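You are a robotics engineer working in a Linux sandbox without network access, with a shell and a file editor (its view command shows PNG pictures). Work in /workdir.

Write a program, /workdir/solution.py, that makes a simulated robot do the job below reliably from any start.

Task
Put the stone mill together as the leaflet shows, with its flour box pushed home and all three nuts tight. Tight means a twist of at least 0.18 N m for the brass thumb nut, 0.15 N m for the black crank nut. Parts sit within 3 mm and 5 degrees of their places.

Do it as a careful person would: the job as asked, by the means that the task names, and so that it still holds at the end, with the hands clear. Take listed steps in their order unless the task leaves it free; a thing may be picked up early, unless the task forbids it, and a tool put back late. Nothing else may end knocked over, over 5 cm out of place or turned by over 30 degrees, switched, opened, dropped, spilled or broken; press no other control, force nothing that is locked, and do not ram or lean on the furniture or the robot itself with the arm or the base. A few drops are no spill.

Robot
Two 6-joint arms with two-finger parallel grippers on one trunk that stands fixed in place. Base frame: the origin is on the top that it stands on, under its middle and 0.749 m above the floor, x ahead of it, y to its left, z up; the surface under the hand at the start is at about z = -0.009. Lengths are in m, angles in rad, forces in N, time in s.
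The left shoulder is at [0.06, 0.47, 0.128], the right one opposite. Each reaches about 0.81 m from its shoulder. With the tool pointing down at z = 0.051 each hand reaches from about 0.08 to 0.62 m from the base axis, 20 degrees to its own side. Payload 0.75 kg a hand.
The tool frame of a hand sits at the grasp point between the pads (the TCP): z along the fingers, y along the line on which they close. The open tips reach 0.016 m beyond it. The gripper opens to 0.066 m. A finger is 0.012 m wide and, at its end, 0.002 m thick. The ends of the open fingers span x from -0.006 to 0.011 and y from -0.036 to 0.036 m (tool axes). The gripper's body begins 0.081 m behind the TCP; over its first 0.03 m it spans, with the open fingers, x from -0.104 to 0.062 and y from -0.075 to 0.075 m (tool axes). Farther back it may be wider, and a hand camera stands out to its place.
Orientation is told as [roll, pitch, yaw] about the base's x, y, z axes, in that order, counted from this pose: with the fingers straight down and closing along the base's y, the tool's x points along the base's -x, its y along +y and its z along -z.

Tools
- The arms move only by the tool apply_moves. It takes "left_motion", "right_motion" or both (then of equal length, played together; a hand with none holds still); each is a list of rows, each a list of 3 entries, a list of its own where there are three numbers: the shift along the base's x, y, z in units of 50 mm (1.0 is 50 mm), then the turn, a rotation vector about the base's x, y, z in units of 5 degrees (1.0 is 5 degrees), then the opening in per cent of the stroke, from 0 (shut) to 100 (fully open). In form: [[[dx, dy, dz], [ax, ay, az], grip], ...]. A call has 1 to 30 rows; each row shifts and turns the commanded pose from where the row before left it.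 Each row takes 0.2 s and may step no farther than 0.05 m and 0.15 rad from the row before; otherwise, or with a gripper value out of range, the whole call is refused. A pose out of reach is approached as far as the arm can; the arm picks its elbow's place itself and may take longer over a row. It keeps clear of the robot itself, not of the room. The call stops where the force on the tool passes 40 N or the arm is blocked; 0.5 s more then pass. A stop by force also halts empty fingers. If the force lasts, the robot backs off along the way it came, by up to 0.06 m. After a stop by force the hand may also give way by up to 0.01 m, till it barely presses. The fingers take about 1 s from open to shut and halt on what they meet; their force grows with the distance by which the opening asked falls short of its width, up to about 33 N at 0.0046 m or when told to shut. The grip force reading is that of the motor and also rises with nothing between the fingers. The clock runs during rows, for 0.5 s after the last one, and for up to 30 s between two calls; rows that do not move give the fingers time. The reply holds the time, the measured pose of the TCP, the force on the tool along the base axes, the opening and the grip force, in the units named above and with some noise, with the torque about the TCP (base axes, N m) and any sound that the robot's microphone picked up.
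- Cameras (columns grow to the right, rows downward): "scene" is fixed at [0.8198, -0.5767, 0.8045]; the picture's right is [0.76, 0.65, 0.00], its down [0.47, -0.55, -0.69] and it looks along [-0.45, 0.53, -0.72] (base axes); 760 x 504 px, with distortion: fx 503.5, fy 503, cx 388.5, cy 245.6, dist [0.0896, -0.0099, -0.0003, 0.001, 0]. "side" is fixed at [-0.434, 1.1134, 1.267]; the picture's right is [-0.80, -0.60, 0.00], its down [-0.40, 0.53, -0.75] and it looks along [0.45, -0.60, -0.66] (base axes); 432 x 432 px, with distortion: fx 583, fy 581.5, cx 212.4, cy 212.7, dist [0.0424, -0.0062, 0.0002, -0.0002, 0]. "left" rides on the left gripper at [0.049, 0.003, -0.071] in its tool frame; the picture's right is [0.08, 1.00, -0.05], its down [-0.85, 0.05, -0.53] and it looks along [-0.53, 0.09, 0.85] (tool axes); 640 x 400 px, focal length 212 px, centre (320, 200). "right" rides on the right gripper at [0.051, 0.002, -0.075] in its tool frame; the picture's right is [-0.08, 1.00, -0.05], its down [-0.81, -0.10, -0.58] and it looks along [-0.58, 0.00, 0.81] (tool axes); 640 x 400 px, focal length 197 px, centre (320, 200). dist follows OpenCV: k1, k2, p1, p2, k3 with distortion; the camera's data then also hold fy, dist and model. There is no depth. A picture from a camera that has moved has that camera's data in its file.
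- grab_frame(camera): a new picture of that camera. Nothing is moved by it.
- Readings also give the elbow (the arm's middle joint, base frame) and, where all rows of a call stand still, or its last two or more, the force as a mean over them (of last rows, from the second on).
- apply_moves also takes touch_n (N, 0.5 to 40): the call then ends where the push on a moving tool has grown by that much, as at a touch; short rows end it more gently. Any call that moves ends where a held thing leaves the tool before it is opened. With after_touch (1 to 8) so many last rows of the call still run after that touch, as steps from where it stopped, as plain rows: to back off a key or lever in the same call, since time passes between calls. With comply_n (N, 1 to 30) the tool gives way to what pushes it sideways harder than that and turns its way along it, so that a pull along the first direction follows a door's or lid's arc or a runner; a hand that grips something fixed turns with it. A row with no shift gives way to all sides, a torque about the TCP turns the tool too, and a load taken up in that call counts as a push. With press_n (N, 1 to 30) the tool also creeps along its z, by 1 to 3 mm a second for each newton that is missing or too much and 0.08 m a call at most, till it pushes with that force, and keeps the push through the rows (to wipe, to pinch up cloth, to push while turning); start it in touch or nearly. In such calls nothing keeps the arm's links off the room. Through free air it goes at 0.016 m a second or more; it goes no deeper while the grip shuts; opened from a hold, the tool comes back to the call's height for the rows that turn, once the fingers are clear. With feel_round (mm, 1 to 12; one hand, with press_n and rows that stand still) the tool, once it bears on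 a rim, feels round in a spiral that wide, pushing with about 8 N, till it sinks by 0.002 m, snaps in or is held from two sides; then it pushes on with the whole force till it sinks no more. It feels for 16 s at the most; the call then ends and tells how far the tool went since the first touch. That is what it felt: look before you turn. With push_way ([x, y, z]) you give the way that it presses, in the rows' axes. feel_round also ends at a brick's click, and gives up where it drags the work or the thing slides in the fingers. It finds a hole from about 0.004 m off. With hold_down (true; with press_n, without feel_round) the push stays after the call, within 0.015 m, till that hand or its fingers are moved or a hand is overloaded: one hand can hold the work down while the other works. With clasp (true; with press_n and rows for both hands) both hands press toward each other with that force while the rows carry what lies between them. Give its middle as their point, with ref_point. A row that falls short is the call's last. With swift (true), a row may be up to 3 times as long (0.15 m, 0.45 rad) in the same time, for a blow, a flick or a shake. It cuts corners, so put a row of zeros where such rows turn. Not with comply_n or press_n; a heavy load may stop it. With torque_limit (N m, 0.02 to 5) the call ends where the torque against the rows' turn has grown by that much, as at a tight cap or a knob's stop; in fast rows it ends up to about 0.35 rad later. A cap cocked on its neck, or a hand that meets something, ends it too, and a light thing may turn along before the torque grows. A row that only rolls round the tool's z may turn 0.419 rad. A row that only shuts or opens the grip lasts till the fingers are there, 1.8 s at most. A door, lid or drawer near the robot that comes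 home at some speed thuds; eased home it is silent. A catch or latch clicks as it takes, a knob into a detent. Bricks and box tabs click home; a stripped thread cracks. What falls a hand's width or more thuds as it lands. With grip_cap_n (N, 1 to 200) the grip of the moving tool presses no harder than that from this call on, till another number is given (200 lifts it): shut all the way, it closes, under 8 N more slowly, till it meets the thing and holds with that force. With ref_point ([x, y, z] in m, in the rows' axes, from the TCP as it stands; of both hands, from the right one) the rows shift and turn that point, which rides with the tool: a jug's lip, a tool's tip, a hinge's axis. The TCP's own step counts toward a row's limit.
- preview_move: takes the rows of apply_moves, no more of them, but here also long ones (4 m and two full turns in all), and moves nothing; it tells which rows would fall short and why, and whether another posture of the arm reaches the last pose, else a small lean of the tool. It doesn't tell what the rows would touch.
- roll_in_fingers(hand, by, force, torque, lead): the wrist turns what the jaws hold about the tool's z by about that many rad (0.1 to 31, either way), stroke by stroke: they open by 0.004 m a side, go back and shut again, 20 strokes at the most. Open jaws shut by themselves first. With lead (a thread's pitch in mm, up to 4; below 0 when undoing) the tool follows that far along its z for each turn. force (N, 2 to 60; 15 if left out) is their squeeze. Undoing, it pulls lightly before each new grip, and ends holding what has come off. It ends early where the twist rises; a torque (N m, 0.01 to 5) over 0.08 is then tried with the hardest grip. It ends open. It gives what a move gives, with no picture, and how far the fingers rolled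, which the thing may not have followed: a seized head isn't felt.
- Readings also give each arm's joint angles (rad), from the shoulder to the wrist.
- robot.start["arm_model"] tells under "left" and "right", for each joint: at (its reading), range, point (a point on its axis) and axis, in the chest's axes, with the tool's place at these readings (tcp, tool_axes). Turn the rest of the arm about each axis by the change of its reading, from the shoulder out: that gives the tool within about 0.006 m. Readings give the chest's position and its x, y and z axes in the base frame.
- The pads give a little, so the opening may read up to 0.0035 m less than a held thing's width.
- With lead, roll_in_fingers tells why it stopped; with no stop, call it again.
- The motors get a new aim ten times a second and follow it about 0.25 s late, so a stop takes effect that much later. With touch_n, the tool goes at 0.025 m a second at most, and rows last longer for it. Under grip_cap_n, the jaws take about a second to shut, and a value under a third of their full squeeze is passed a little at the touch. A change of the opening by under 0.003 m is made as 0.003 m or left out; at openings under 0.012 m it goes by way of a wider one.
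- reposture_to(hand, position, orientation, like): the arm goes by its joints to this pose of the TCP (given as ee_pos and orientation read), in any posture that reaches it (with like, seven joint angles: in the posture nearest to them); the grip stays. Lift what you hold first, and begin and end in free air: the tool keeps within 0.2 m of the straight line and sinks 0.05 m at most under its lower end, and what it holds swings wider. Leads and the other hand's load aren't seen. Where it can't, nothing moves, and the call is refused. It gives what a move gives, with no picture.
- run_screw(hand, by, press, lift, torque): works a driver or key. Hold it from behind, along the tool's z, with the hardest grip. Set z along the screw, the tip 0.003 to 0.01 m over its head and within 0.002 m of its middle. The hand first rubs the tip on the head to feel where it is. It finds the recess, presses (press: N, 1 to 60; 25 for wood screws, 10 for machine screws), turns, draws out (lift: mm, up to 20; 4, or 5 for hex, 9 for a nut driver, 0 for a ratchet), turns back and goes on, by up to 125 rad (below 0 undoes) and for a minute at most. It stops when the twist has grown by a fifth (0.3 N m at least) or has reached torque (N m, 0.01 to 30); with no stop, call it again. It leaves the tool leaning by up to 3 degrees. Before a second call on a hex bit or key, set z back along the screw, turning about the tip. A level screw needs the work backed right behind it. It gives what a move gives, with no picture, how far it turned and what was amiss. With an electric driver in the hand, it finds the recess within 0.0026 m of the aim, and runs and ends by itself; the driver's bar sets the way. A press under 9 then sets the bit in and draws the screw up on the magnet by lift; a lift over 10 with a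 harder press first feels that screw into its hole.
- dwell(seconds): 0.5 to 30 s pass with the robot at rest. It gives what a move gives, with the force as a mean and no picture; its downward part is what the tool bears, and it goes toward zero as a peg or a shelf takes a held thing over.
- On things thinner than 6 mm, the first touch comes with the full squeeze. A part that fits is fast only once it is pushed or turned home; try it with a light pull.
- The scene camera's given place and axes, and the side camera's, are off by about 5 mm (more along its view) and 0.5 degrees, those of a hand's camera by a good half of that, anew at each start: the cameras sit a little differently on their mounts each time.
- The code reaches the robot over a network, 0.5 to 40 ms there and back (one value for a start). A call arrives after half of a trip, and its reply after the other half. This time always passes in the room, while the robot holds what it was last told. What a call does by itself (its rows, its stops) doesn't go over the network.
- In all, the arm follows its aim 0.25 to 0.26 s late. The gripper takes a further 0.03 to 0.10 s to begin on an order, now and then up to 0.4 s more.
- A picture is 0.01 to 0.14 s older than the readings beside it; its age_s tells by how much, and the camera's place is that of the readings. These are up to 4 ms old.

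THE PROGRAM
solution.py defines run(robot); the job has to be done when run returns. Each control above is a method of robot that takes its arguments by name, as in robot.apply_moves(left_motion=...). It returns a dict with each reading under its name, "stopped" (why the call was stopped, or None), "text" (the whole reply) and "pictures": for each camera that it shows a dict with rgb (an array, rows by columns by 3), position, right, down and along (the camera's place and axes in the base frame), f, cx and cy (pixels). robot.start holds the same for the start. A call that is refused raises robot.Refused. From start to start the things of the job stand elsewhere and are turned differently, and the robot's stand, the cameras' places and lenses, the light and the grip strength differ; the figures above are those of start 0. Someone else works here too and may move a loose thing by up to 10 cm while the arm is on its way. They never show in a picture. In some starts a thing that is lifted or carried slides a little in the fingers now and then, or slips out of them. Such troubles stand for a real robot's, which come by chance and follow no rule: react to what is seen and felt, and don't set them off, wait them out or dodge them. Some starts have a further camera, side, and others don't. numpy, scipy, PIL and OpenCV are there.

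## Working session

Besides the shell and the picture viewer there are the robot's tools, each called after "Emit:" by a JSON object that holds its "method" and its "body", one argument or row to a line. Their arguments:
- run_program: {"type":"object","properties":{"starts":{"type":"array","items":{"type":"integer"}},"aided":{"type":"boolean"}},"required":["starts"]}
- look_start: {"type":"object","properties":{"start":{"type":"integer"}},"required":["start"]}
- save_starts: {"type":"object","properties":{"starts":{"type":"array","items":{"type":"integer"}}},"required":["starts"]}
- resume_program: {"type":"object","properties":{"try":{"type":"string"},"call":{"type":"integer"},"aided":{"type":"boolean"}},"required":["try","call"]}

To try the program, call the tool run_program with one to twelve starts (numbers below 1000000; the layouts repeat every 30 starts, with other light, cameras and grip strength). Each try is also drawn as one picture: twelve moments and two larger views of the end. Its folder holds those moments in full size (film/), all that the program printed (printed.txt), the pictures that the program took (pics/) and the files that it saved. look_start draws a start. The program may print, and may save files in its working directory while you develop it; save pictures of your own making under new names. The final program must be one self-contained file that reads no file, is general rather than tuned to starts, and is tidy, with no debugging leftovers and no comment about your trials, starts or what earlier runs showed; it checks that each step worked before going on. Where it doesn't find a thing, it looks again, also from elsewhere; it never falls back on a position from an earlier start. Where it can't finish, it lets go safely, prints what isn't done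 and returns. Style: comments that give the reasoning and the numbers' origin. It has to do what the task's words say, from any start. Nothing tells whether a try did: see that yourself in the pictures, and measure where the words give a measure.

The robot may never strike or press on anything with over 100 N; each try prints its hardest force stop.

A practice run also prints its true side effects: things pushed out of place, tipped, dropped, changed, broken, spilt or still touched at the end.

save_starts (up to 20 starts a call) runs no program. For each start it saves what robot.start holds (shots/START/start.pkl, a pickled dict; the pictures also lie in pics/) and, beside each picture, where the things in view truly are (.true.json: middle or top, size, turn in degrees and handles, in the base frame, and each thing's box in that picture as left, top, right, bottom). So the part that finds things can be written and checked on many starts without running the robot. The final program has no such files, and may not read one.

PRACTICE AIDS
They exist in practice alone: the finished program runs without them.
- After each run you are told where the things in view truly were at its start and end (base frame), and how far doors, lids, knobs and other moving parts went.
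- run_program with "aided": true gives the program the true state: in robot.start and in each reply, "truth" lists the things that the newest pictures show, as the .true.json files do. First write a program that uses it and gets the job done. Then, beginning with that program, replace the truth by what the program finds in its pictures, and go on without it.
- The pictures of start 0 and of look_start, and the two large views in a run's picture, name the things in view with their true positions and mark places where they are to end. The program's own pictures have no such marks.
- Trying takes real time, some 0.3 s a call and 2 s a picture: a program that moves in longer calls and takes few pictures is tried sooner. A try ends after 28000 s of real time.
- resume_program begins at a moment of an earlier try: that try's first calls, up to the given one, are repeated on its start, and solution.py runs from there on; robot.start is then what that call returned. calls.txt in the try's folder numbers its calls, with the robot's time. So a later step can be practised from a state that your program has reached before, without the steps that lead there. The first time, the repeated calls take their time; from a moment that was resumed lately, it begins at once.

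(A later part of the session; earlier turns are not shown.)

```bash
cd /workdir && rm -rf /tmp/src_f && cp -r src /tmp/src_f && mkdir -p backup && rm -rf backup/src_batchE && cp -r src backup/src_batchE && ls runs | tail -15 && wc -l src/*.py && for d in runs/032_*; do echo "== $d"; grep -h "SCREWED\|PULL" $d/out.log | tail -8; grep STATE $d/out.log | tail -1; done
```

```text
031_start259
031_start261
031_start262
032_start270
032_start274
032_start276
032_start277
032_start281
032_start282
032_start284
032_start285
032_start288
032_start289
032_start290
032_start291
   238 src/a_geometry.py
   147 src/b_parts.py
   242 src/c_vision.py
   344 src/d_arm.py
   210 src/e_bench.py
   156 src/f_mill.py
   218 src/g_survey.py
   191 src/h_plans.py
   206 src/i_hands.py
   195 src/j_fit.py
    91 src/k_box.py
   200 src/l_nuts.py
   249 src/m_job.py
  2687 total
== runs/032_start270
[901 1791s]  PULL [ 0.16  0.22  0.3   0.23  0.16  0.17  0.15 -0.02  0.16  0.31  0.39] [([-3.4, -54.4, 164.6], 121, 0)] []
[903 1793s]  SCREWED 5.4375
[1024 2062s]  PULL [0.24 0.37] [([-4.7, 57.3, 164.6], 83, 0), ([-3.4, -54.4, 164.6], 121, 0)] []
[1026 2065s]  SCREWED 5.479166666666666
[1047 2097s]  PULL [0.11 0.29 0.43] [([-4.7, 57.3, 164.6], 83, 0), ([-3.4, -54.4, 164.6], 121, 0)] []
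[1049 2099s]  SCREWED 0.020833333333333332
[1366 2702s]  PULL [-0.06  0.08  0.09  0.04  0.09  0.15  0.14  0.12  0.12  0.16  0.24  0.09  0.22  0.15  0.29  0.19  0.21  0.24  0.29  0.22  0.34] [([-3.1, 1.9, 199.5], -115, 1)] [([-1.7, -37.0, 187.9], -88, 1)]
[1368 2705s]  SCREWED 6.020833333333333
[1191 2383s] STATE before crank nut cpu 435 ['381996']
== runs/032_start274
[833 1695s]  PULL [0.24 0.38] [([-8.3, -53.3, 165.4], 132, 0)] []
[835 1698s]  SCREWED 6.125
[973 1990s]  PULL [0.25 0.34] [([-8.3, -53.3, 165.4], 132, 0), ([-9.1, 58.3, 165.4], 110, 0)] []
[975 1992s]  SCREWED 6.249999999999999
[994 2019s]  PULL [0.27 0.38] [([-8.3, -53.3, 165.4], 131, 0), ([-9.1, 58.3, 165.4], 110, 0)] []
[996 2021s]  SCREWED 0.020833333333333332
[1220 2464s]  PULL [0.04 0.09 0.08 0.14 0.08 0.14 0.1  0.15 0.19 0.24 0.18 0.25 0.27 0.27 0.24 0.24 0.25 0.28 0.26 0.27 0.24 0.34] [([-6.3, 2.9, 199.6], -105, 1)] [([-5.8, -36.2, 187.3], -89, 1)]
[1222 2467s]  SCREWED 6.770833333333334
[1063 2142s] STATE before crank nut cpu 354 ['330816']
== runs/032_start276
[873 1653s]  PULL [0.02 0.14 0.21 0.39 0.31] [([-87.2, -70.5, 1.4], -85, 0), ([-2.0, -51.9, 165.5], 166, 0)] []
[875 1656s]  SCREWED 6.270833333333332
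[992 1905s]  PULL [0.22 0.22 0.28 0.33] [([-3.9, 60.7, 165.5], -18, 0), ([-2.0, -51.9, 165.5], 166, 0)] []
[994 1908s]  SCREWED 5.687500000000001
[1017 1939s]  PULL [ 0.06 -0.07  0.04  0.25  0.4 ] [([-3.9, 60.7, 165.5], -18, 0), ([-2.0, -51.9, 165.5], 166, 0)] []
[1019 1941s]  SCREWED 0.041666666666666664
[1250 2347s]  PULL [0.14 0.22 0.17 0.18 0.21 0.25 0.23 0.27 0.19 0.24 0.15 0.19 0.12 0.01 0.17 0.26 0.22 0.29 0.26 0.34] [([-0.0, 4.3, 198.9], -141, 1)] [([1.2, -34.8, 186.5], -88, 1)]
[1252 2350s]  SCREWED 5.916666666666667
[1062 2007s] STATE before crank nut cpu 315 ['378972']
== runs/032_start277
[843 1708s]  SCREWED 7.624999999999999
[957 1974s]  PULL [0.3 0.3] [([0.3, 53.4, 163.6], 164, 0), ([-1.7, -58.9, 163.6], -30, 0)] []
[959 1977s]  SCREWED 6.437499999999999
[985 2013s]  PULL [0.12 0.05 0.01 0.19 0.25 0.33] [([0.3, 53.4, 163.6], 164, 0), ([-1.7, -58.9, 163.6], -32, 0)] []
[987 2015s]  SCREWED 0.0625
[1231 2430s]  PULL [ 0.02 -0.01  0.05  0.04  0.08  0.14  0.1   0.09  0.12  0.11  0.11  0.19  0.19  0.06  0.14  0.12  0.13  0.15  0.13  0.15  0.16  0.2   0.2   0.23] [([1.4, -3.5, 197.8], 130, 1)] [([1.7, -42.0, 185.0], -89, 1)]
[1254 2449s]  PULL [0.22 0.28 0.17 0.27 0.2  0.15 0.06 0.11 0.15 0.25 0.18 0.24 0.16 0.29 0.28 0.26 0.34] [([1.4, -3.5, 197.8], 89, 1)] [([1.7, -43.1, 185.0], -91, 1)]
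[1256 2452s]  SCREWED 5.562499999999999
[1058 2140s] STATE before crank nut cpu 336 ['324060']
== runs/032_start281
[944 1828s]  SCREWED 6.833333333333333
[1093 2141s]  PULL [-0.01 -0.01  0.06  0.02  0.06 -0.02  0.04] [([4.5, -55.3, 165.1], 117, 0), ([4.3, 56.4, 165.1], -38, 0)] []
[1113 2163s]  PULL [0.22 0.23 0.11 0.05 0.22 0.27 0.35] [([4.5, -55.3, 165.1], 117, 0), ([4.3, 56.4, 165.1], -122, 0)] []
[1115 2165s]  SCREWED 6.666666666666667
[1132 2192s]  PULL [0.44] [([4.5, -55.3, 165.1], 115, 0), ([4.3, 56.4, 165.1], -122, 0)] []
[1134 2194s]  SCREWED 0.020833333333333332
[1370 2607s]  PULL [0.11 0.08 0.11 0.15 0.19 0.23 0.21 0.23 0.22 0.17 0.19 0.2  0.18 0.2  0.18 0.11 0.17 0.14 0.2  0.27 0.24 0.19 0.31] [([6.8, 0.4, 198.7], -62, 1)] [([6.4, -39.1, 185.3], -90, 1)]
[1372 2609s]  SCREWED 6.333333333333334
[1181 2274s] STATE before crank nut cpu 388 ['434404']
== runs/032_start282
[973 1849s]  PULL [0.19 0.25 0.27 0.28 0.27 0.21 0.18 0.2  0.1  0.07 0.25 0.34] [([-7.5, -54.8, 164.1], -86, 0)] []
[975 1852s]  SCREWED 4.895833333333333
[1075 2066s]  PULL [0.08 0.22 0.29 0.35] [([-6.9, 57.7, 164.1], -168, 0), ([-7.4, -53.8, 164.1], -86, 0)] []
[1077 2069s]  SCREWED 4.8125
[1098 2099s]  PULL [0.09 0.06 0.21 0.27 0.3 ] [([-6.9, 57.7, 164.1], -168, 0), ([-7.4, -53.8, 164.1], -87, 0)] []
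[1100 2102s]  SCREWED 0.041666666666666664
[1294 2495s]  PULL [0.05 0.1  0.05 0.09 0.13 0.11 0.09 0.15 0.17 0.12 0.05 0.18 0.17 0.17 0.19 0.18 0.2  0.19 0.22 0.24 0.28 0.22 0.33] [([-7.1, 2.0, 197.9], -99, 0)] [([-5.4, -37.0, 186.0], -87, 0)]
[1296 2498s]  SCREWED 6.4375
[1148 2188s] STATE before crank nut cpu 348 ['341300']
== runs/032_start284
[920 1809s]  PULL [0.05 0.25 0.2  0.26 0.37] [([-3.3, -55.7, 165.4], 30, 0)] []
[922 1812s]  SCREWED 7.062500000000001
[1050 2113s]  PULL [0.23 0.32] [([-3.3, -55.7, 165.4], 30, 0), ([-3.0, 56.9, 165.4], -88, 0)] []
[1052 2116s]  SCREWED 6.687499999999999
[1076 2150s]  PULL [0.18 0.13 0.13 0.17 0.34 0.37] [([-3.3, -55.7, 165.4], 28, 0), ([-3.0, 56.9, 165.4], -88, 0)] []
[1078 2152s]  SCREWED 0.0625
[1315 2558s]  PULL [ 0.12  0.18  0.12  0.09 -0.03  0.15  0.29  0.21  0.33  0.34] [([-1.2, 0.6, 198.8], 93, 1)] [([1.5, -38.6, 186.4], -87, 1)]
[1317 2560s]  SCREWED 5.291666666666667
[1130 2235s] STATE before crank nut cpu 363 ['369528']
== runs/032_start285
[734 1488s]  SCREWED 4.958333333333333
[860 1727s]  PULL [0.23 0.24 0.26 0.2  0.16 0.06 0.26 0.31] [([2.4, 53.5, 164.9], 136, 0), ([3.1, -58.1, 164.9], -35, 0)] []
[862 1729s]  SCREWED 4.666666666666667
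[879 1759s]  PULL [0.39] [([2.4, 53.5, 164.9], 136, 0), ([3.1, -58.1, 164.9], -37, 0)] []
[881 1761s]  SCREWED 0.020833333333333332
[1180 2232s]  PULL [-0.   -0.03 -0.03 -0.11 -0.13 -0.08 -0.07] [([2.6, -4.3, 198.6], -104, 1)] [([6.6, -43.5, 182.7], -86, 3)]
[1216 2272s]  PULL [-0.02 -0.05 -0.03  0.04  0.03  0.21  0.19  0.16  0.1   0.    0.11  0.31  0.23  0.19  0.31  0.45] [([4.6, -3.5, 198.6], 46, 1)] [([5.7, -42.4, 185.7], -89, 1)]
[1218 2274s]  SCREWED 7.10416666666667
[929 1837s] STATE before crank nut cpu 294 ['307000']
== runs/032_start288
[1142 2169s]  PULL [ 0.19  0.19  0.11 -0.    0.11  0.21  0.27  0.35] [([-1.5, -54.5, 164.8], -3, 0)] []
[1144 2172s]  SCREWED 5.979166666666666
[1258 2408s]  PULL [0.21 0.27 0.31] [([-1.5, -54.5, 164.8], -3, 0), ([-2.4, 57.1, 164.8], 54, 0)] []
[1260 2411s]  SCREWED 5.729166666666667
[1280 2437s]  PULL [0.13 0.29 0.36] [([-1.5, -54.5, 164.8], -4, 0), ([-2.4, 57.1, 164.8], 54, 0)] []
[1282 2439s]  SCREWED 0.020833333333333332
[1518 2871s]  PULL [0.14 0.1  0.13 0.14 0.15 0.14 0.13 0.2  0.17 0.18 0.2  0.22 0.16 0.27 0.2  0.24 0.26 0.23 0.25 0.26 0.23 0.3 ] [([-0.4, 0.7, 198.5], 6, 1)] [([0.5, -38.2, 185.2], -89, 1)]
[1520 2873s]  SCREWED 5.9375
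[1361 2570s] STATE before crank nut cpu 452 ['473912']
== runs/032_start289
[893 1812s]  PULL [0.14 0.08 0.21 0.19 0.25 0.32] [([2.2, 56.7, 164.0], -139, 0), ([1.2, -55.6, 164.0], 155, 0)] []
[895 1814s]  SCREWED 4.604166666666667
[919 1848s]  PULL [0.21 0.12 0.07 0.06 0.29 0.33] [([2.2, 56.7, 164.0], -139, 0), ([1.2, -55.6, 164.0], 152, 0)] []
[921 1850s]  SCREWED 0.0625
[1181 2305s]  PULL [-0.02 -0.03 -0.03 -0.05 -0.06 -0.01 -0.08] [([1.8, -1.5, 198.6], 50, 1)] [([4.3, -41.1, 180.3], -86, 4)]
[1206 2339s]  PULL [-0.09 -0.07 -0.11 -0.15 -0.12 -0.03 -0.05] [([1.7, -0.4, 198.6], -167, 0)] [([4.3, -40.1, 184.4], -86, 1)]
[1248 2384s]  PULL [-0.02 -0.    0.05  0.13  0.08  0.15  0.1   0.24  0.14  0.18  0.18  0.17  0.2   0.23  0.18  0.15  0.24  0.18  0.2   0.36  0.24  0.26  0.38] [([1.7, -0.4, 197.6], -16, 1)] [([2.2, -39.2, 185.4], -90, 1)]
[1250 2386s]  SCREWED 7.52083333333333
[966 1922s] STATE before crank nut cpu 348 ['355748']
== runs/032_start290
[939 1943s]  SCREWED 6.729166666666667
[960 1973s]  PULL [0.12 0.09 0.05 0.2  0.33] [([0.9, -56.3, 164.3], -15, 0), ([0.8, 55.0, 164.3], -209, 0)] []
[962 1975s]  SCREWED 0.0625
[1315 2497s]  PULL [-0.01 -0.04  0.03  0.01  0.01 -0.01  0.02] [([1.2, -2.5, 198.1], 0, 1)] [([4.0, -41.4, 183.3], -85, 2)]
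[1347 2536s]  PULL [-0.05 -0.03  0.03  0.    0.03 -0.01  0.06] [([2.0, -1.8, 197.0], -164, 1)] [([4.8, -40.7, 184.4], -86, 1)]
[1378 2565s]  PULL [0.03 0.06 0.15 0.09 0.13 0.16 0.17 0.15 0.11 0.18 0.2  0.26 0.24 0.34 0.2  0.3 ] [([2.7, -1.0, 197.0], -252, 1)] [([4.0, -39.9, 184.4], -88, 1)]
[1388 2575s]  PULL [0.17 0.26 0.27 0.41] [([2.7, -1.0, 197.0], -264, 1)] [([3.3, -40.6, 184.4], -88, 1)]
[1390 2577s]  SCREWED 7.3750000000000036
[1006 2048s] STATE before crank nut cpu 356 ['465452']
== runs/032_start291
[767 1516s]  PULL [0.01 0.21 0.17 0.19 0.24 0.31] [([5.5, -57.8, 164.5], -112, 0)] []
[769 1519s]  SCREWED 5.395833333333333
[873 1753s]  PULL [0.2  0.28 0.32] [([5.9, 54.9, 164.5], -158, 0), ([5.5, -57.8, 164.5], -112, 0)] []
[875 1756s]  SCREWED 5.416666666666667
[899 1792s]  PULL [0.14 0.05 0.05 0.25 0.37] [([5.9, 54.9, 164.5], -158, 0), ([5.5, -57.8, 164.5], -113, 0)] []
[901 1795s]  SCREWED 0.041666666666666664
[1149 2224s]  PULL [0.13 0.22 0.21 0.12 0.09 0.02 0.21 0.2  0.27 0.26 0.29 0.27 0.27 0.26 0.26 0.31 0.41] [([7.7, -2.3, 197.9], 15, 1)] [([7.0, -40.8, 185.1], -91, 1)]
[1151 2227s]  SCREWED 6.4375
[949 1880s] STATE before crank nut cpu 306 ['299704']
```

```bash
cd /workdir && cat src/a_geometry.py src/b_parts.py
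```

```text
import collections
import contextlib
import functools
import itertools

import cv2
import numpy as np
from scipy import ndimage
from scipy.optimize import least_squares, linear_sum_assignment
from scipy.sparse.csgraph import dijkstra
from scipy.spatial.transform import Rotation

MM = 0.001
DEG = np.pi / 180
UP = np.array([0.0, 0.0, 1.0])


# ======================================================================================
# Poses (4 x 4 matrices) and solids
# ======================================================================================

def make_pose(axes, origin):
    """This and the next four also work on stacks of poses."""
    pose = np.zeros(np.broadcast_shapes(np.shape(axes)[:-2], np.shape(origin)[:-1]) + (4, 4))
    pose[..., :3, :3], pose[..., :3, 3], pose[..., 3, 3] = axes, origin, 1
    return pose


def shift(x=0.0, y=0.0, z=0.0):
    return make_pose(np.eye(3), np.stack(np.broadcast_arrays(x, y, z), -1))


def turn(axis, angle):
    """Rotation about the x (0), y (1) or z (2) axis."""
    i, j = (axis + 1) % 3, (axis + 2) % 3
    pose = np.tile(np.eye(4), np.shape(angle) + (1, 1))
    pose[..., i, i] = pose[..., j, j] = np.cos(angle)
    pose[..., j, i], pose[..., i, j] = np.sin(angle), -np.sin(angle)
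    return pose


def inverse(pose):
    axes = np.swapaxes(pose[..., :3, :3], -1, -2)
    return make_pose(axes, -(axes @ pose[..., :3, 3:])[..., 0])


def apply(pose, points):
    origin = pose[..., None, :3, 3] if np.ndim(points) > 1 else pose[..., :3, 3]
    return np.asarray(points) @ np.swapaxes(pose[..., :3, :3], -1, -2) + origin


def combinations(*choices):
    """Flat arrays that hold every combination of the choices."""
    return [values.ravel() for values in np.meshgrid(*choices, indexing="ij")]


def nudged(pose, step):
    """The pose shifted by step[:3] and turned about its own origin by step[3:] (base axes)."""
    axes = cv2.Rodrigues(np.array(step[3:], float))[0] @ pose[:3, :3]
    return make_pose(axes, pose[:3, 3] + step[:3])


def step_between(start, end):
    """The step for which nudged(start, step) is end."""
    rotation = Rotation.from_matrix(end[:3, :3] @ start[:3, :3].T).as_rotvec()
    return np.r_[end[:3, 3] - start[:3, 3], rotation]


def heading(pose):
    return np.arctan2(pose[..., 1, 0] - pose[..., 0, 1], pose[..., 0, 0] + pose[..., 1, 1])


def lean(pose):
    return np.arccos(np.clip(pose[..., 2, 2], -1, 1))


def wrap(angle, period=2 * np.pi):
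    return (angle + period / 2) % period - period / 2


def norm(vectors):
    return np.linalg.norm(vectors, axis=-1)


def unit(vectors):
    return vectors / np.maximum(norm(vectors), 1e-12)[..., None]


def outline(circles, sides):
    """Corners of the convex outline round circles (x, y, r), listed anticlockwise."""
    circles = np.array(circles, float)
    if len(circles) == 1:
        arcs = [np.arange(sides) * 2 * np.pi / sides]
    else:
        gap = np.roll(circles, -1, 0) - circles
        leave = np.arctan2(gap[:, 1], gap[:, 0]) - np.arccos(-gap[:, 2] / norm(gap[:, :2]))
        spans = (leave - np.roll(leave, 1)) % (2 * np.pi)
        arcs = [np.linspace(end - span, end, 2 + int(span * sides / 7) if r else 1)
                for end, span, r in zip(leave, spans, circles[:, 2])]
    return np.vstack([[x, y] + r * np.c_[np.cos(a), np.sin(a)]
                      for (x, y, r), a in zip(circles, arcs)])


def disc(radius, x=0.0, y=0.0):
    return [(x, y, radius)]


def oblong(x0, x1, y0, y1, r=0.0):
    return [(x1 - r, y0 + r, r), (x1 - r, y1 - r, r), (x0 + r, y1 - r, r), (x0 + r, y0 + r, r)]


def square(half, r=0.0):
    return oblong(-half, half, -half, half, r)


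class Prism:
    """A convex piece between an outline at z0 and the same (or a top) outline at z1."""

    def __init__(self, circles, z0, z1, top=None, sides=24, frame=np.eye(4)):
        low, high = outline(circles, sides), outline(top or circles, sides)
        n = len(low)
        self.corners = apply(frame, np.r_[np.c_[low, [z0] * n], np.c_[high, [z1] * n]])
        low, high = self.corners[:n], self.corners[n:]
        walls = unit(np.cross(np.roll(low, -1, 0) - low, high - low))
        self.normals = np.vstack([walls, -frame[:3, 2], frame[:3, 2]])
        self.offsets = np.sum(self.normals * np.vstack([low, low[0], high[0]]), 1)
        self.middle = self.corners.mean(0)
        self.radius = norm(self.corners - self.middle).max()
        i, j = np.arange(n), (np.arange(n) + 1) % n
        # One row an edge: its two corners, then its two faces.
        self.edges = np.vstack([np.c_[i, j, i, [n] * n], np.c_[i + n, j + n, i, [n + 1] * n],
                                np.c_[j, j + n, i, j]])

    def distance(self, points):
        """Below 0 inside. Outside: to the farthest face's plane, then along it to the face."""
        heights = points @ self.normals.T - self.offsets
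        face, height = heights.argmax(-1), heights.max(-1)
        cosines = self.normals @ self.normals.T
        sines = np.sqrt(np.maximum(1 - cosines ** 2, 1e-4))
        aside = ((heights - height[..., None] * cosines[face]) / sines[face]).max(-1)
        return np.where(height > 0, np.hypot(height, aside), height)

    def crossing(self, eye, rays):
        """Where the rays enter and leave the piece, as shares of their length."""
        slope = rays @ self.normals.T
        share = (self.offsets - self.normals @ eye) / np.where(slope == 0, 1e-12, slope)
        return (np.where(slope < 0, share, 0).max(1).clip(0, None),
                np.where(slope >= 0, share, 1).min(1).clip(None, 1))


def rod(radius, z0, z1, x=0.0, y=0.0, top=None, **options):
    """An upright cylinder, or a cone if its top has another radius."""
    options.setdefault("sides", 16 if radius < 9 else 24 if radius < 20 else 40)
    return Prism(disc(radius, x, y), z0, z1, top=top and disc(top, x, y), **options)


class Shape:
    """Convex pieces less convex holes, in mm, with points along all edges that can show."""

    def __init__(self, pieces, holes=(), spacing=1.0):
        self.pieces, self.holes = list(pieces), list(holes)
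        self.corners = np.vstack([piece.corners for piece in self.pieces])
        self.low, self.high = self.corners.min(0), self.corners.max(0)
        self.middle = (self.low + self.high) / 2
        self.radius = norm(self.corners - self.middle).max()
        rows = []
        for prism in self.pieces + self.holes:
            a, b = prism.corners[prism.edges[:, 0]], prism.corners[prism.edges[:, 1]]
            count = np.ceil(norm(b - a) / spacing).astype(int).clip(1, None)
            k = np.repeat(np.arange(len(a)), count)
            share = np.concatenate([(np.arange(c) + 0.5) / c for c in count])[:, None]
            rows.append(np.hstack([a[k] + share * (b - a)[k], (b - a)[k] / count[k, None],
                                   prism.normals[prism.edges[k, 2]],
                                   prism.normals[prism.edges[k, 3]]]))
        rows = np.vstack(rows)
        rows = rows[np.abs(self.distance(rows[:, :3])) < 0.05]
        # A small ring round an edge lies half inside the solid where the surface is smooth;
        # such an edge shows only as an outline. Clearly more or less than half is a crease.
        across = np.cross(unit(rows[:, 3:6]), rows[:, 6:9])
        inside = sum(self.distance(rows[:, :3] + 0.3 * (np.cos(a) * across
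                                                        + np.sin(a) * rows[:, 6:9])) < 0
                     for a in (np.arange(12) + 0.5) * np.pi / 6)
        keep = (inside > 0) & (inside < 12)
        self.points, self.tangents, self.face_a, self.face_b = np.hsplit(rows[keep], 4)
        self.crease = np.abs(inside[keep] - 6) >= 2

    def distance(self, points):
        distance = np.min([piece.distance(points) for piece in self.pieces], 0)
        for hole in self.holes:
            distance = np.maximum(distance, -hole.distance(points))
        return distance

    def hides(self, eye, points):
        """Which points have more than 0.7 mm of this solid between them and the eye."""
        rays = points - eye
        hidden = np.zeros(len(points), bool)
        for piece in self.pieces:
            near = np.flatnonzero(~hidden & (norm(np.cross(unit(rays), piece.middle - eye))
                                             < piece.radius))
            enter, leave = piece.crossing(eye, rays[near])
            near, enter, leave = (values[leave > enter] for values in (near, enter, leave))
            if len(near):
                solid = leave - enter
                for hole in self.holes:
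                    start, end = hole.crossing(eye, rays[near])
                    solid -= (np.minimum(end, leave) - np.maximum(start, enter)).clip(0, None)
                hidden[near] = solid * norm(rays[near]) > 0.7
        return hidden


class Body:
    """A shape at a pose; scale is the thing's size over the shape's."""

    def __init__(self, name, shape, pose, scale=1.0):
        self.name, self.shape, self.pose, self.scale = name, shape, pose, scale

    def at(self, pose):
        return Body(self.name, self.shape, pose, self.scale)

    def to_world(self, points):
        return apply(self.pose, np.asarray(points) * self.scale * MM)

    def to_shape(self, points):
        return (points - self.pose[:3, 3]) @ self.pose[:3, :3] / (self.scale * MM)

    @property
    def middle(self):
        return self.to_world(self.shape.middle)

    @property
    def radius(self):
        return self.shape.radius * self.scale * MM

    def distance(self, points):
        return self.shape.distance(self.to_shape(points)) * self.scale * MM

    def hides(self, eye, points):
        return self.shape.hides(self.to_shape(eye), self.to_shape(points))


# ======================================================================================
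# The mill's parts and the leaflet's order
# ======================================================================================
# Sizes are in mm, measured by fitting these solids to close pictures. A mill is some percent
# larger or smaller as a whole; that scale is measured on its base.

# The room that the robot keeps free round its mast, which leans back, and round an arm's foot.
MAST = Shape([rod(52, -10, 45), rod(52, 45, 90, top=35), Prism(oblong(-190, -50, -90, 90), 550, 760),
              rod(35, 0, 530, frame=shift(z=60) @ turn(1, -19 * DEG))], spacing=100)
ARM_FOOT = Shape([Prism(oblong(-180, 100, -100, 100), -10, 12), rod(110, 12, 80),
                  rod(110, 80, 130, top=60), rod(60, 130, 165)], spacing=100)
LEAFLET = Shape([Prism(oblong(-210, 210, -96, 96), 0, 265, top=oblong(-210, 210, 48, 96))],
                spacing=20)  # with its stand
SHEET_FRAME = shift(0, -95, 1.4) @ turn(0, 61.1 * DEG)
SHEET = Shape([Prism(oblong(-210, 210, 0, 300), -2, 0, frame=SHEET_FRAME)], spacing=4)


def bore(radius, z0, z1, x=0.0, y=0.0, top=None):
    return rod(radius, z0 - 0.01, z1 + 0.01, x, y, top)


def pair(make, radius, z0, z1, y):
    return [make(radius, z0, z1, 0, -y), make(radius, z0, z1, 0, y)]


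# The mill's frame: under the middle of the base, the studs along y, the box's opening at -x.
FRONT, DECK, STUD, STUD_TIP = -49.5, 65.5, 56.0, 171.5
BASE = Shape([Prism(oblong(-52.2, 57.1, -76.1, 76.1, 4.5), 49.7, DECK, sides=12),
              Prism(oblong(-55.2, 59.9, -100, 100, 8.3), 0, 7.5, sides=16),
              Prism(oblong(FRONT, 54.8, -73.9, 73.9), 7.5, 49.7),
              *pair(rod, 3.95, DECK, 169.5, STUD), *pair(rod, 3.1, 169.5, STUD_TIP, STUD),
              *pair(rod, 2.65, DECK, DECK + 7, 20.1)],
             [bore(10.3, DECK - 12, DECK), Prism(oblong(FRONT - 0.01, 46, -41.5, 41.5), 7.5, 49.7)],
             spacing=1.5)
BOX_LENGTH = 92  # behind its front; the box has about 2 mm of play sideways and in height
KNOB = shift(z=22) @ turn(1, -np.pi / 2)
SHAPES = {
    "box": Shape([Prism(oblong(0, BOX_LENGTH, -40, 40), 0, 38.5), Prism(oblong(-8, 0, -47, 47), 0, 40),
                  rod(3, 8, 20, frame=KNOB), rod(8.7, 20, 30.3, frame=KNOB)],
                 [Prism(oblong(4.2, 87.8, -35.8, 35.8), 4.8, 38.51)], spacing=1.5),
    "bush": Shape([rod(9.65, 0, 21.4), rod(9.65, 21.4, 24, top=9.15)],
                  [bore(5.3, 3, 22.4), bore(5.3, 22.4, 24, top=6.75)]),
    "bed": Shape([rod(29, 0, 16)], [bore(10.55, 0, 16), *pair(bore, 3.25, 0, 16, 20)]),
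    "spindle": Shape([rod(4.9, 0, 22), Prism(square(5.2), 22, 43), rod(4.9, 43, 129),
                      Prism(square(3.35), 129, 141), rod(2.8, 141, 148.4)], spacing=0.7),
    "runner": Shape([rod(29, 0, 19)],
                    [Prism(square(5.6), -0.01, 19.01), *pair(bore, 3.65, 0, 19, 13.5)]),
    "casing": Shape([rod(39.8, 0, 44), Prism([(0, -STUD, 12), (0, STUD, 12)], 0, 44)],
                    [bore(33.1, 0, 44), *pair(bore, 4.65, 0, 44, STUD)]),
    "hopper": Shape([rod(37.2, 7.5, 43, top=42), rod(30.1, 0, 7.5)],
                    [bore(35.2, 21.3, 43, top=36.8), rod(16.9, 2.5, 21.3, top=35.2, sides=40),
                     rod(16.9, -0.01, 2.51, sides=40)]),
    "pillar": Shape([rod(9.7, 0, 44)], [bore(5.2, 0, 44)]),
    "bridge": Shape([Prism([(0, -STUD, 11.5), (0, 0, 13.6), (0, STUD, 11.5), (0, 0, 13.6)], 0, 10)],
                    [bore(5.8, 0, 10), *pair(bore, 4.9, 0, 10, STUD)]),
    "thumb nut": Shape([rod(13, 3.5, 15.1, top=12.8), rod(8.7, 0, 3.5)], [bore(4.15, 0, 15.1)]),
    "crank": Shape([Prism([(0, 0, 12), (78, 0, 9)], 0, 12), rod(5.85, 12, 31, 78, top=11.4, sides=24),
                    rod(11.4, 31, 46, 78, top=12), rod(12, 46, 52, 78, top=8)],
                   [Prism(square(3.7), -0.01, 12.01)]),
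    "crank nut": Shape([rod(12.45, 3.5, 15.3), rod(12.45, 15.3, 18.5, top=10.9), rod(7.6, 0, 3.5)],
                       [bore(3.2, 0, 12)]),
    "block": Shape([Prism(square(30, 4), 0, 26, sides=12)], [bore(5.6, 4, 26)], spacing=1.5),
}
# How many equal looks a part has in a full turn; 24 stands for round.
LOOKS = {"box": 1, "crank": 1, "bed": 2, "casing": 2, "bridge": 2, "runner": 2, "spindle": 4,
         "block": 4, "bush": 24, "hopper": 24, "pillar": 24, "thumb nut": 24, "crank nut": 24}
MATERIALS = {"pillar": 1, "crank nut": 1, "bridge": 2, "bed": 3, "runner": 3, "spindle": 3}
STONES = ("bed", "runner")
TURNING = ("spindle", "runner", "crank", "crank nut")
# How else than upright a part can come to lie after a fall, where that makes a difference.
SIDE, HEAD = turn(1, 90 * DEG), turn(1, 180 * DEG)
TOPPLED = {"bush": [SIDE, HEAD], "thumb nut": [SIDE, HEAD], "crank nut": [SIDE, HEAD],
           "pillar": [SIDE], "spindle": [SIDE, turn(1, 78 * DEG), turn(1, 102 * DEG)],
           "hopper": [turn(1, 82 * DEG), HEAD],
           "crank": [turn(0, 88 * DEG), turn(0, -88 * DEG)]}


def laid_down(name, scale, axes=np.eye(4)):
    """A part that is turned like axes and lies on z = 0 with its middle over the origin."""
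    part = Body(name, SHAPES[name], axes, scale)
    lowest = part.to_world(part.shape.corners)[:, 2].min()
    return part.at(shift(*-part.middle[:2], -lowest) @ axes)


def ways_to_lie(name, scale):
    upright = [] if name == "spindle" else [np.eye(4)]  # it stands only in its block
    return [laid_down(name, scale, axes) for axes in upright + TOPPLED.get(name, [])]


class Hold:
    """A way to hold a part: the pads' middle, the width between them, the turns of all that
    about an upright axis (at 0 the fingers close along the part's y), the leans of the wall
    held, and what it costs where the part hangs less steadily from it."""

    def __init__(self, point, width, turns=range(0, 180, 15), slants=(0,), cost=0.0, axis=0.0):
        self.point, self.width, self.turns, self.slants = point, width, turns, slants
        self.cost, self.axis = cost, axis


RELAY_ONLY = 6  # the cost of a hold that is good enough only for shifting a part on the table
BY_KNOB = [Hold((-25, 0, 22), 17.4, [0], range(-45, 46, 15))]
BY_HANDLE = [Hold((0, 0, 39), 23.5, [-15, 0, 15], axis=78)]
HOLDS = {
    "box": [Hold((0, 1.9, 33), 12.2, [90]), Hold((0, -89.9, 32), 4.2, [90], cost=2),
            *(Hold((x, y, 32), 4.2, [0], cost=1) for x in (30, 50) for y in (-37.9, 37.9))],
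    "bush": [Hold((0, 0, 19), 20), Hold((0, 0, 10), 20, cost=RELAY_ONLY)],
    "bed": [Hold((0, 0, 9), 58)],
    "spindle": [Hold((0, 0, 115), 9.8), *(Hold((0, 0, z), 9.8, cost=RELAY_ONLY) for z in (55, 85))],
    "runner": [Hold((0, 0, 11), 58)],
    "casing": [Hold((0, 36.45, 39), 6.7, [90, 270]), Hold((51, 0, 30), 24, [90, 270], cost=1),
               Hold((0, 36.45, 39), 6.7, [65, 115, 245, 295], cost=0.3)],
    "hopper": [Hold((0, 38.4, 33), 4.6, range(0, 360, 15), [-6]),
               Hold((0, 38.9, 39), 5, range(0, 360, 15), [-6], cost=0.5),
               Hold((0, 23.5, 1), 13.2, range(0, 360, 30), cost=RELAY_ONLY)],
    "pillar": [Hold((0, 0, 35), 20)],
    "bridge": [Hold((0, 0, 7), 28, [90]), Hold((28, 0, 7), 25.8, [90, 270], cost=3)],
    "thumb nut": [Hold((0, 0, 10), 26)],
    "crank": [Hold((28, 0, 7.5), 22, [0]), Hold((0, 0, 39), 23.5, cost=RELAY_ONLY, axis=78)],
    "crank nut": [Hold((0, 0, 11), 25)],
}


class Seat:
    """A part's place in the mill's frame. Its gates are the heights at which its foot meets
    something that it has to slide over or into; those above the studs are on the spindle."""

    def __init__(self, name, place, gates, yaw=0.0):
        self.name, self.place, self.gates, self.yaw = name, place, gates, yaw
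        self.screwed = name.endswith("nut")
        self.rest = gates[0] if self.screwed else place[2]  # where it comes to lie by itself


FOOT = 56.5  # of the spindle
SPINDLE_TIP = FOOT + 148.4
SEATS = [Seat("box", (FRONT, 0, 7.5), []), Seat("bush", (0, 0, DECK - 12), [DECK]),
         Seat("bed", (0, 0, DECK), [DECK + 12, DECK + 8]), Seat("spindle", (0, 0, FOOT), [DECK + 12]),
         Seat("runner", (0, 0, DECK + 16), [SPINDLE_TIP, FOOT + 141, FOOT + 129, FOOT + 43]),
         Seat("casing", (0, 0, DECK), [STUD_TIP, 158, DECK + 35]),
         Seat("hopper", (0, 0, DECK + 36.5), [DECK + 44]),
         *(Seat("pillar", (0, y, DECK + 44), [STUD_TIP]) for y in (-STUD, STUD)),
         Seat("bridge", (0, 0, DECK + 88), [SPINDLE_TIP, FOOT + 141, FOOT + 129, STUD_TIP]),
         *(Seat("thumb nut", (0, y, DECK + 98), [STUD_TIP]) for y in (-STUD, STUD)),
         Seat("crank", (0, 0, FOOT + 129), [SPINDLE_TIP, FOOT + 141], -np.pi / 2),
         Seat("crank nut", (0, 0, FOOT + 141), [SPINDLE_TIP])]
LANE = Shape([Prism(oblong(FRONT - 150, FRONT, -58, 58), 0, 60)], spacing=100)
```

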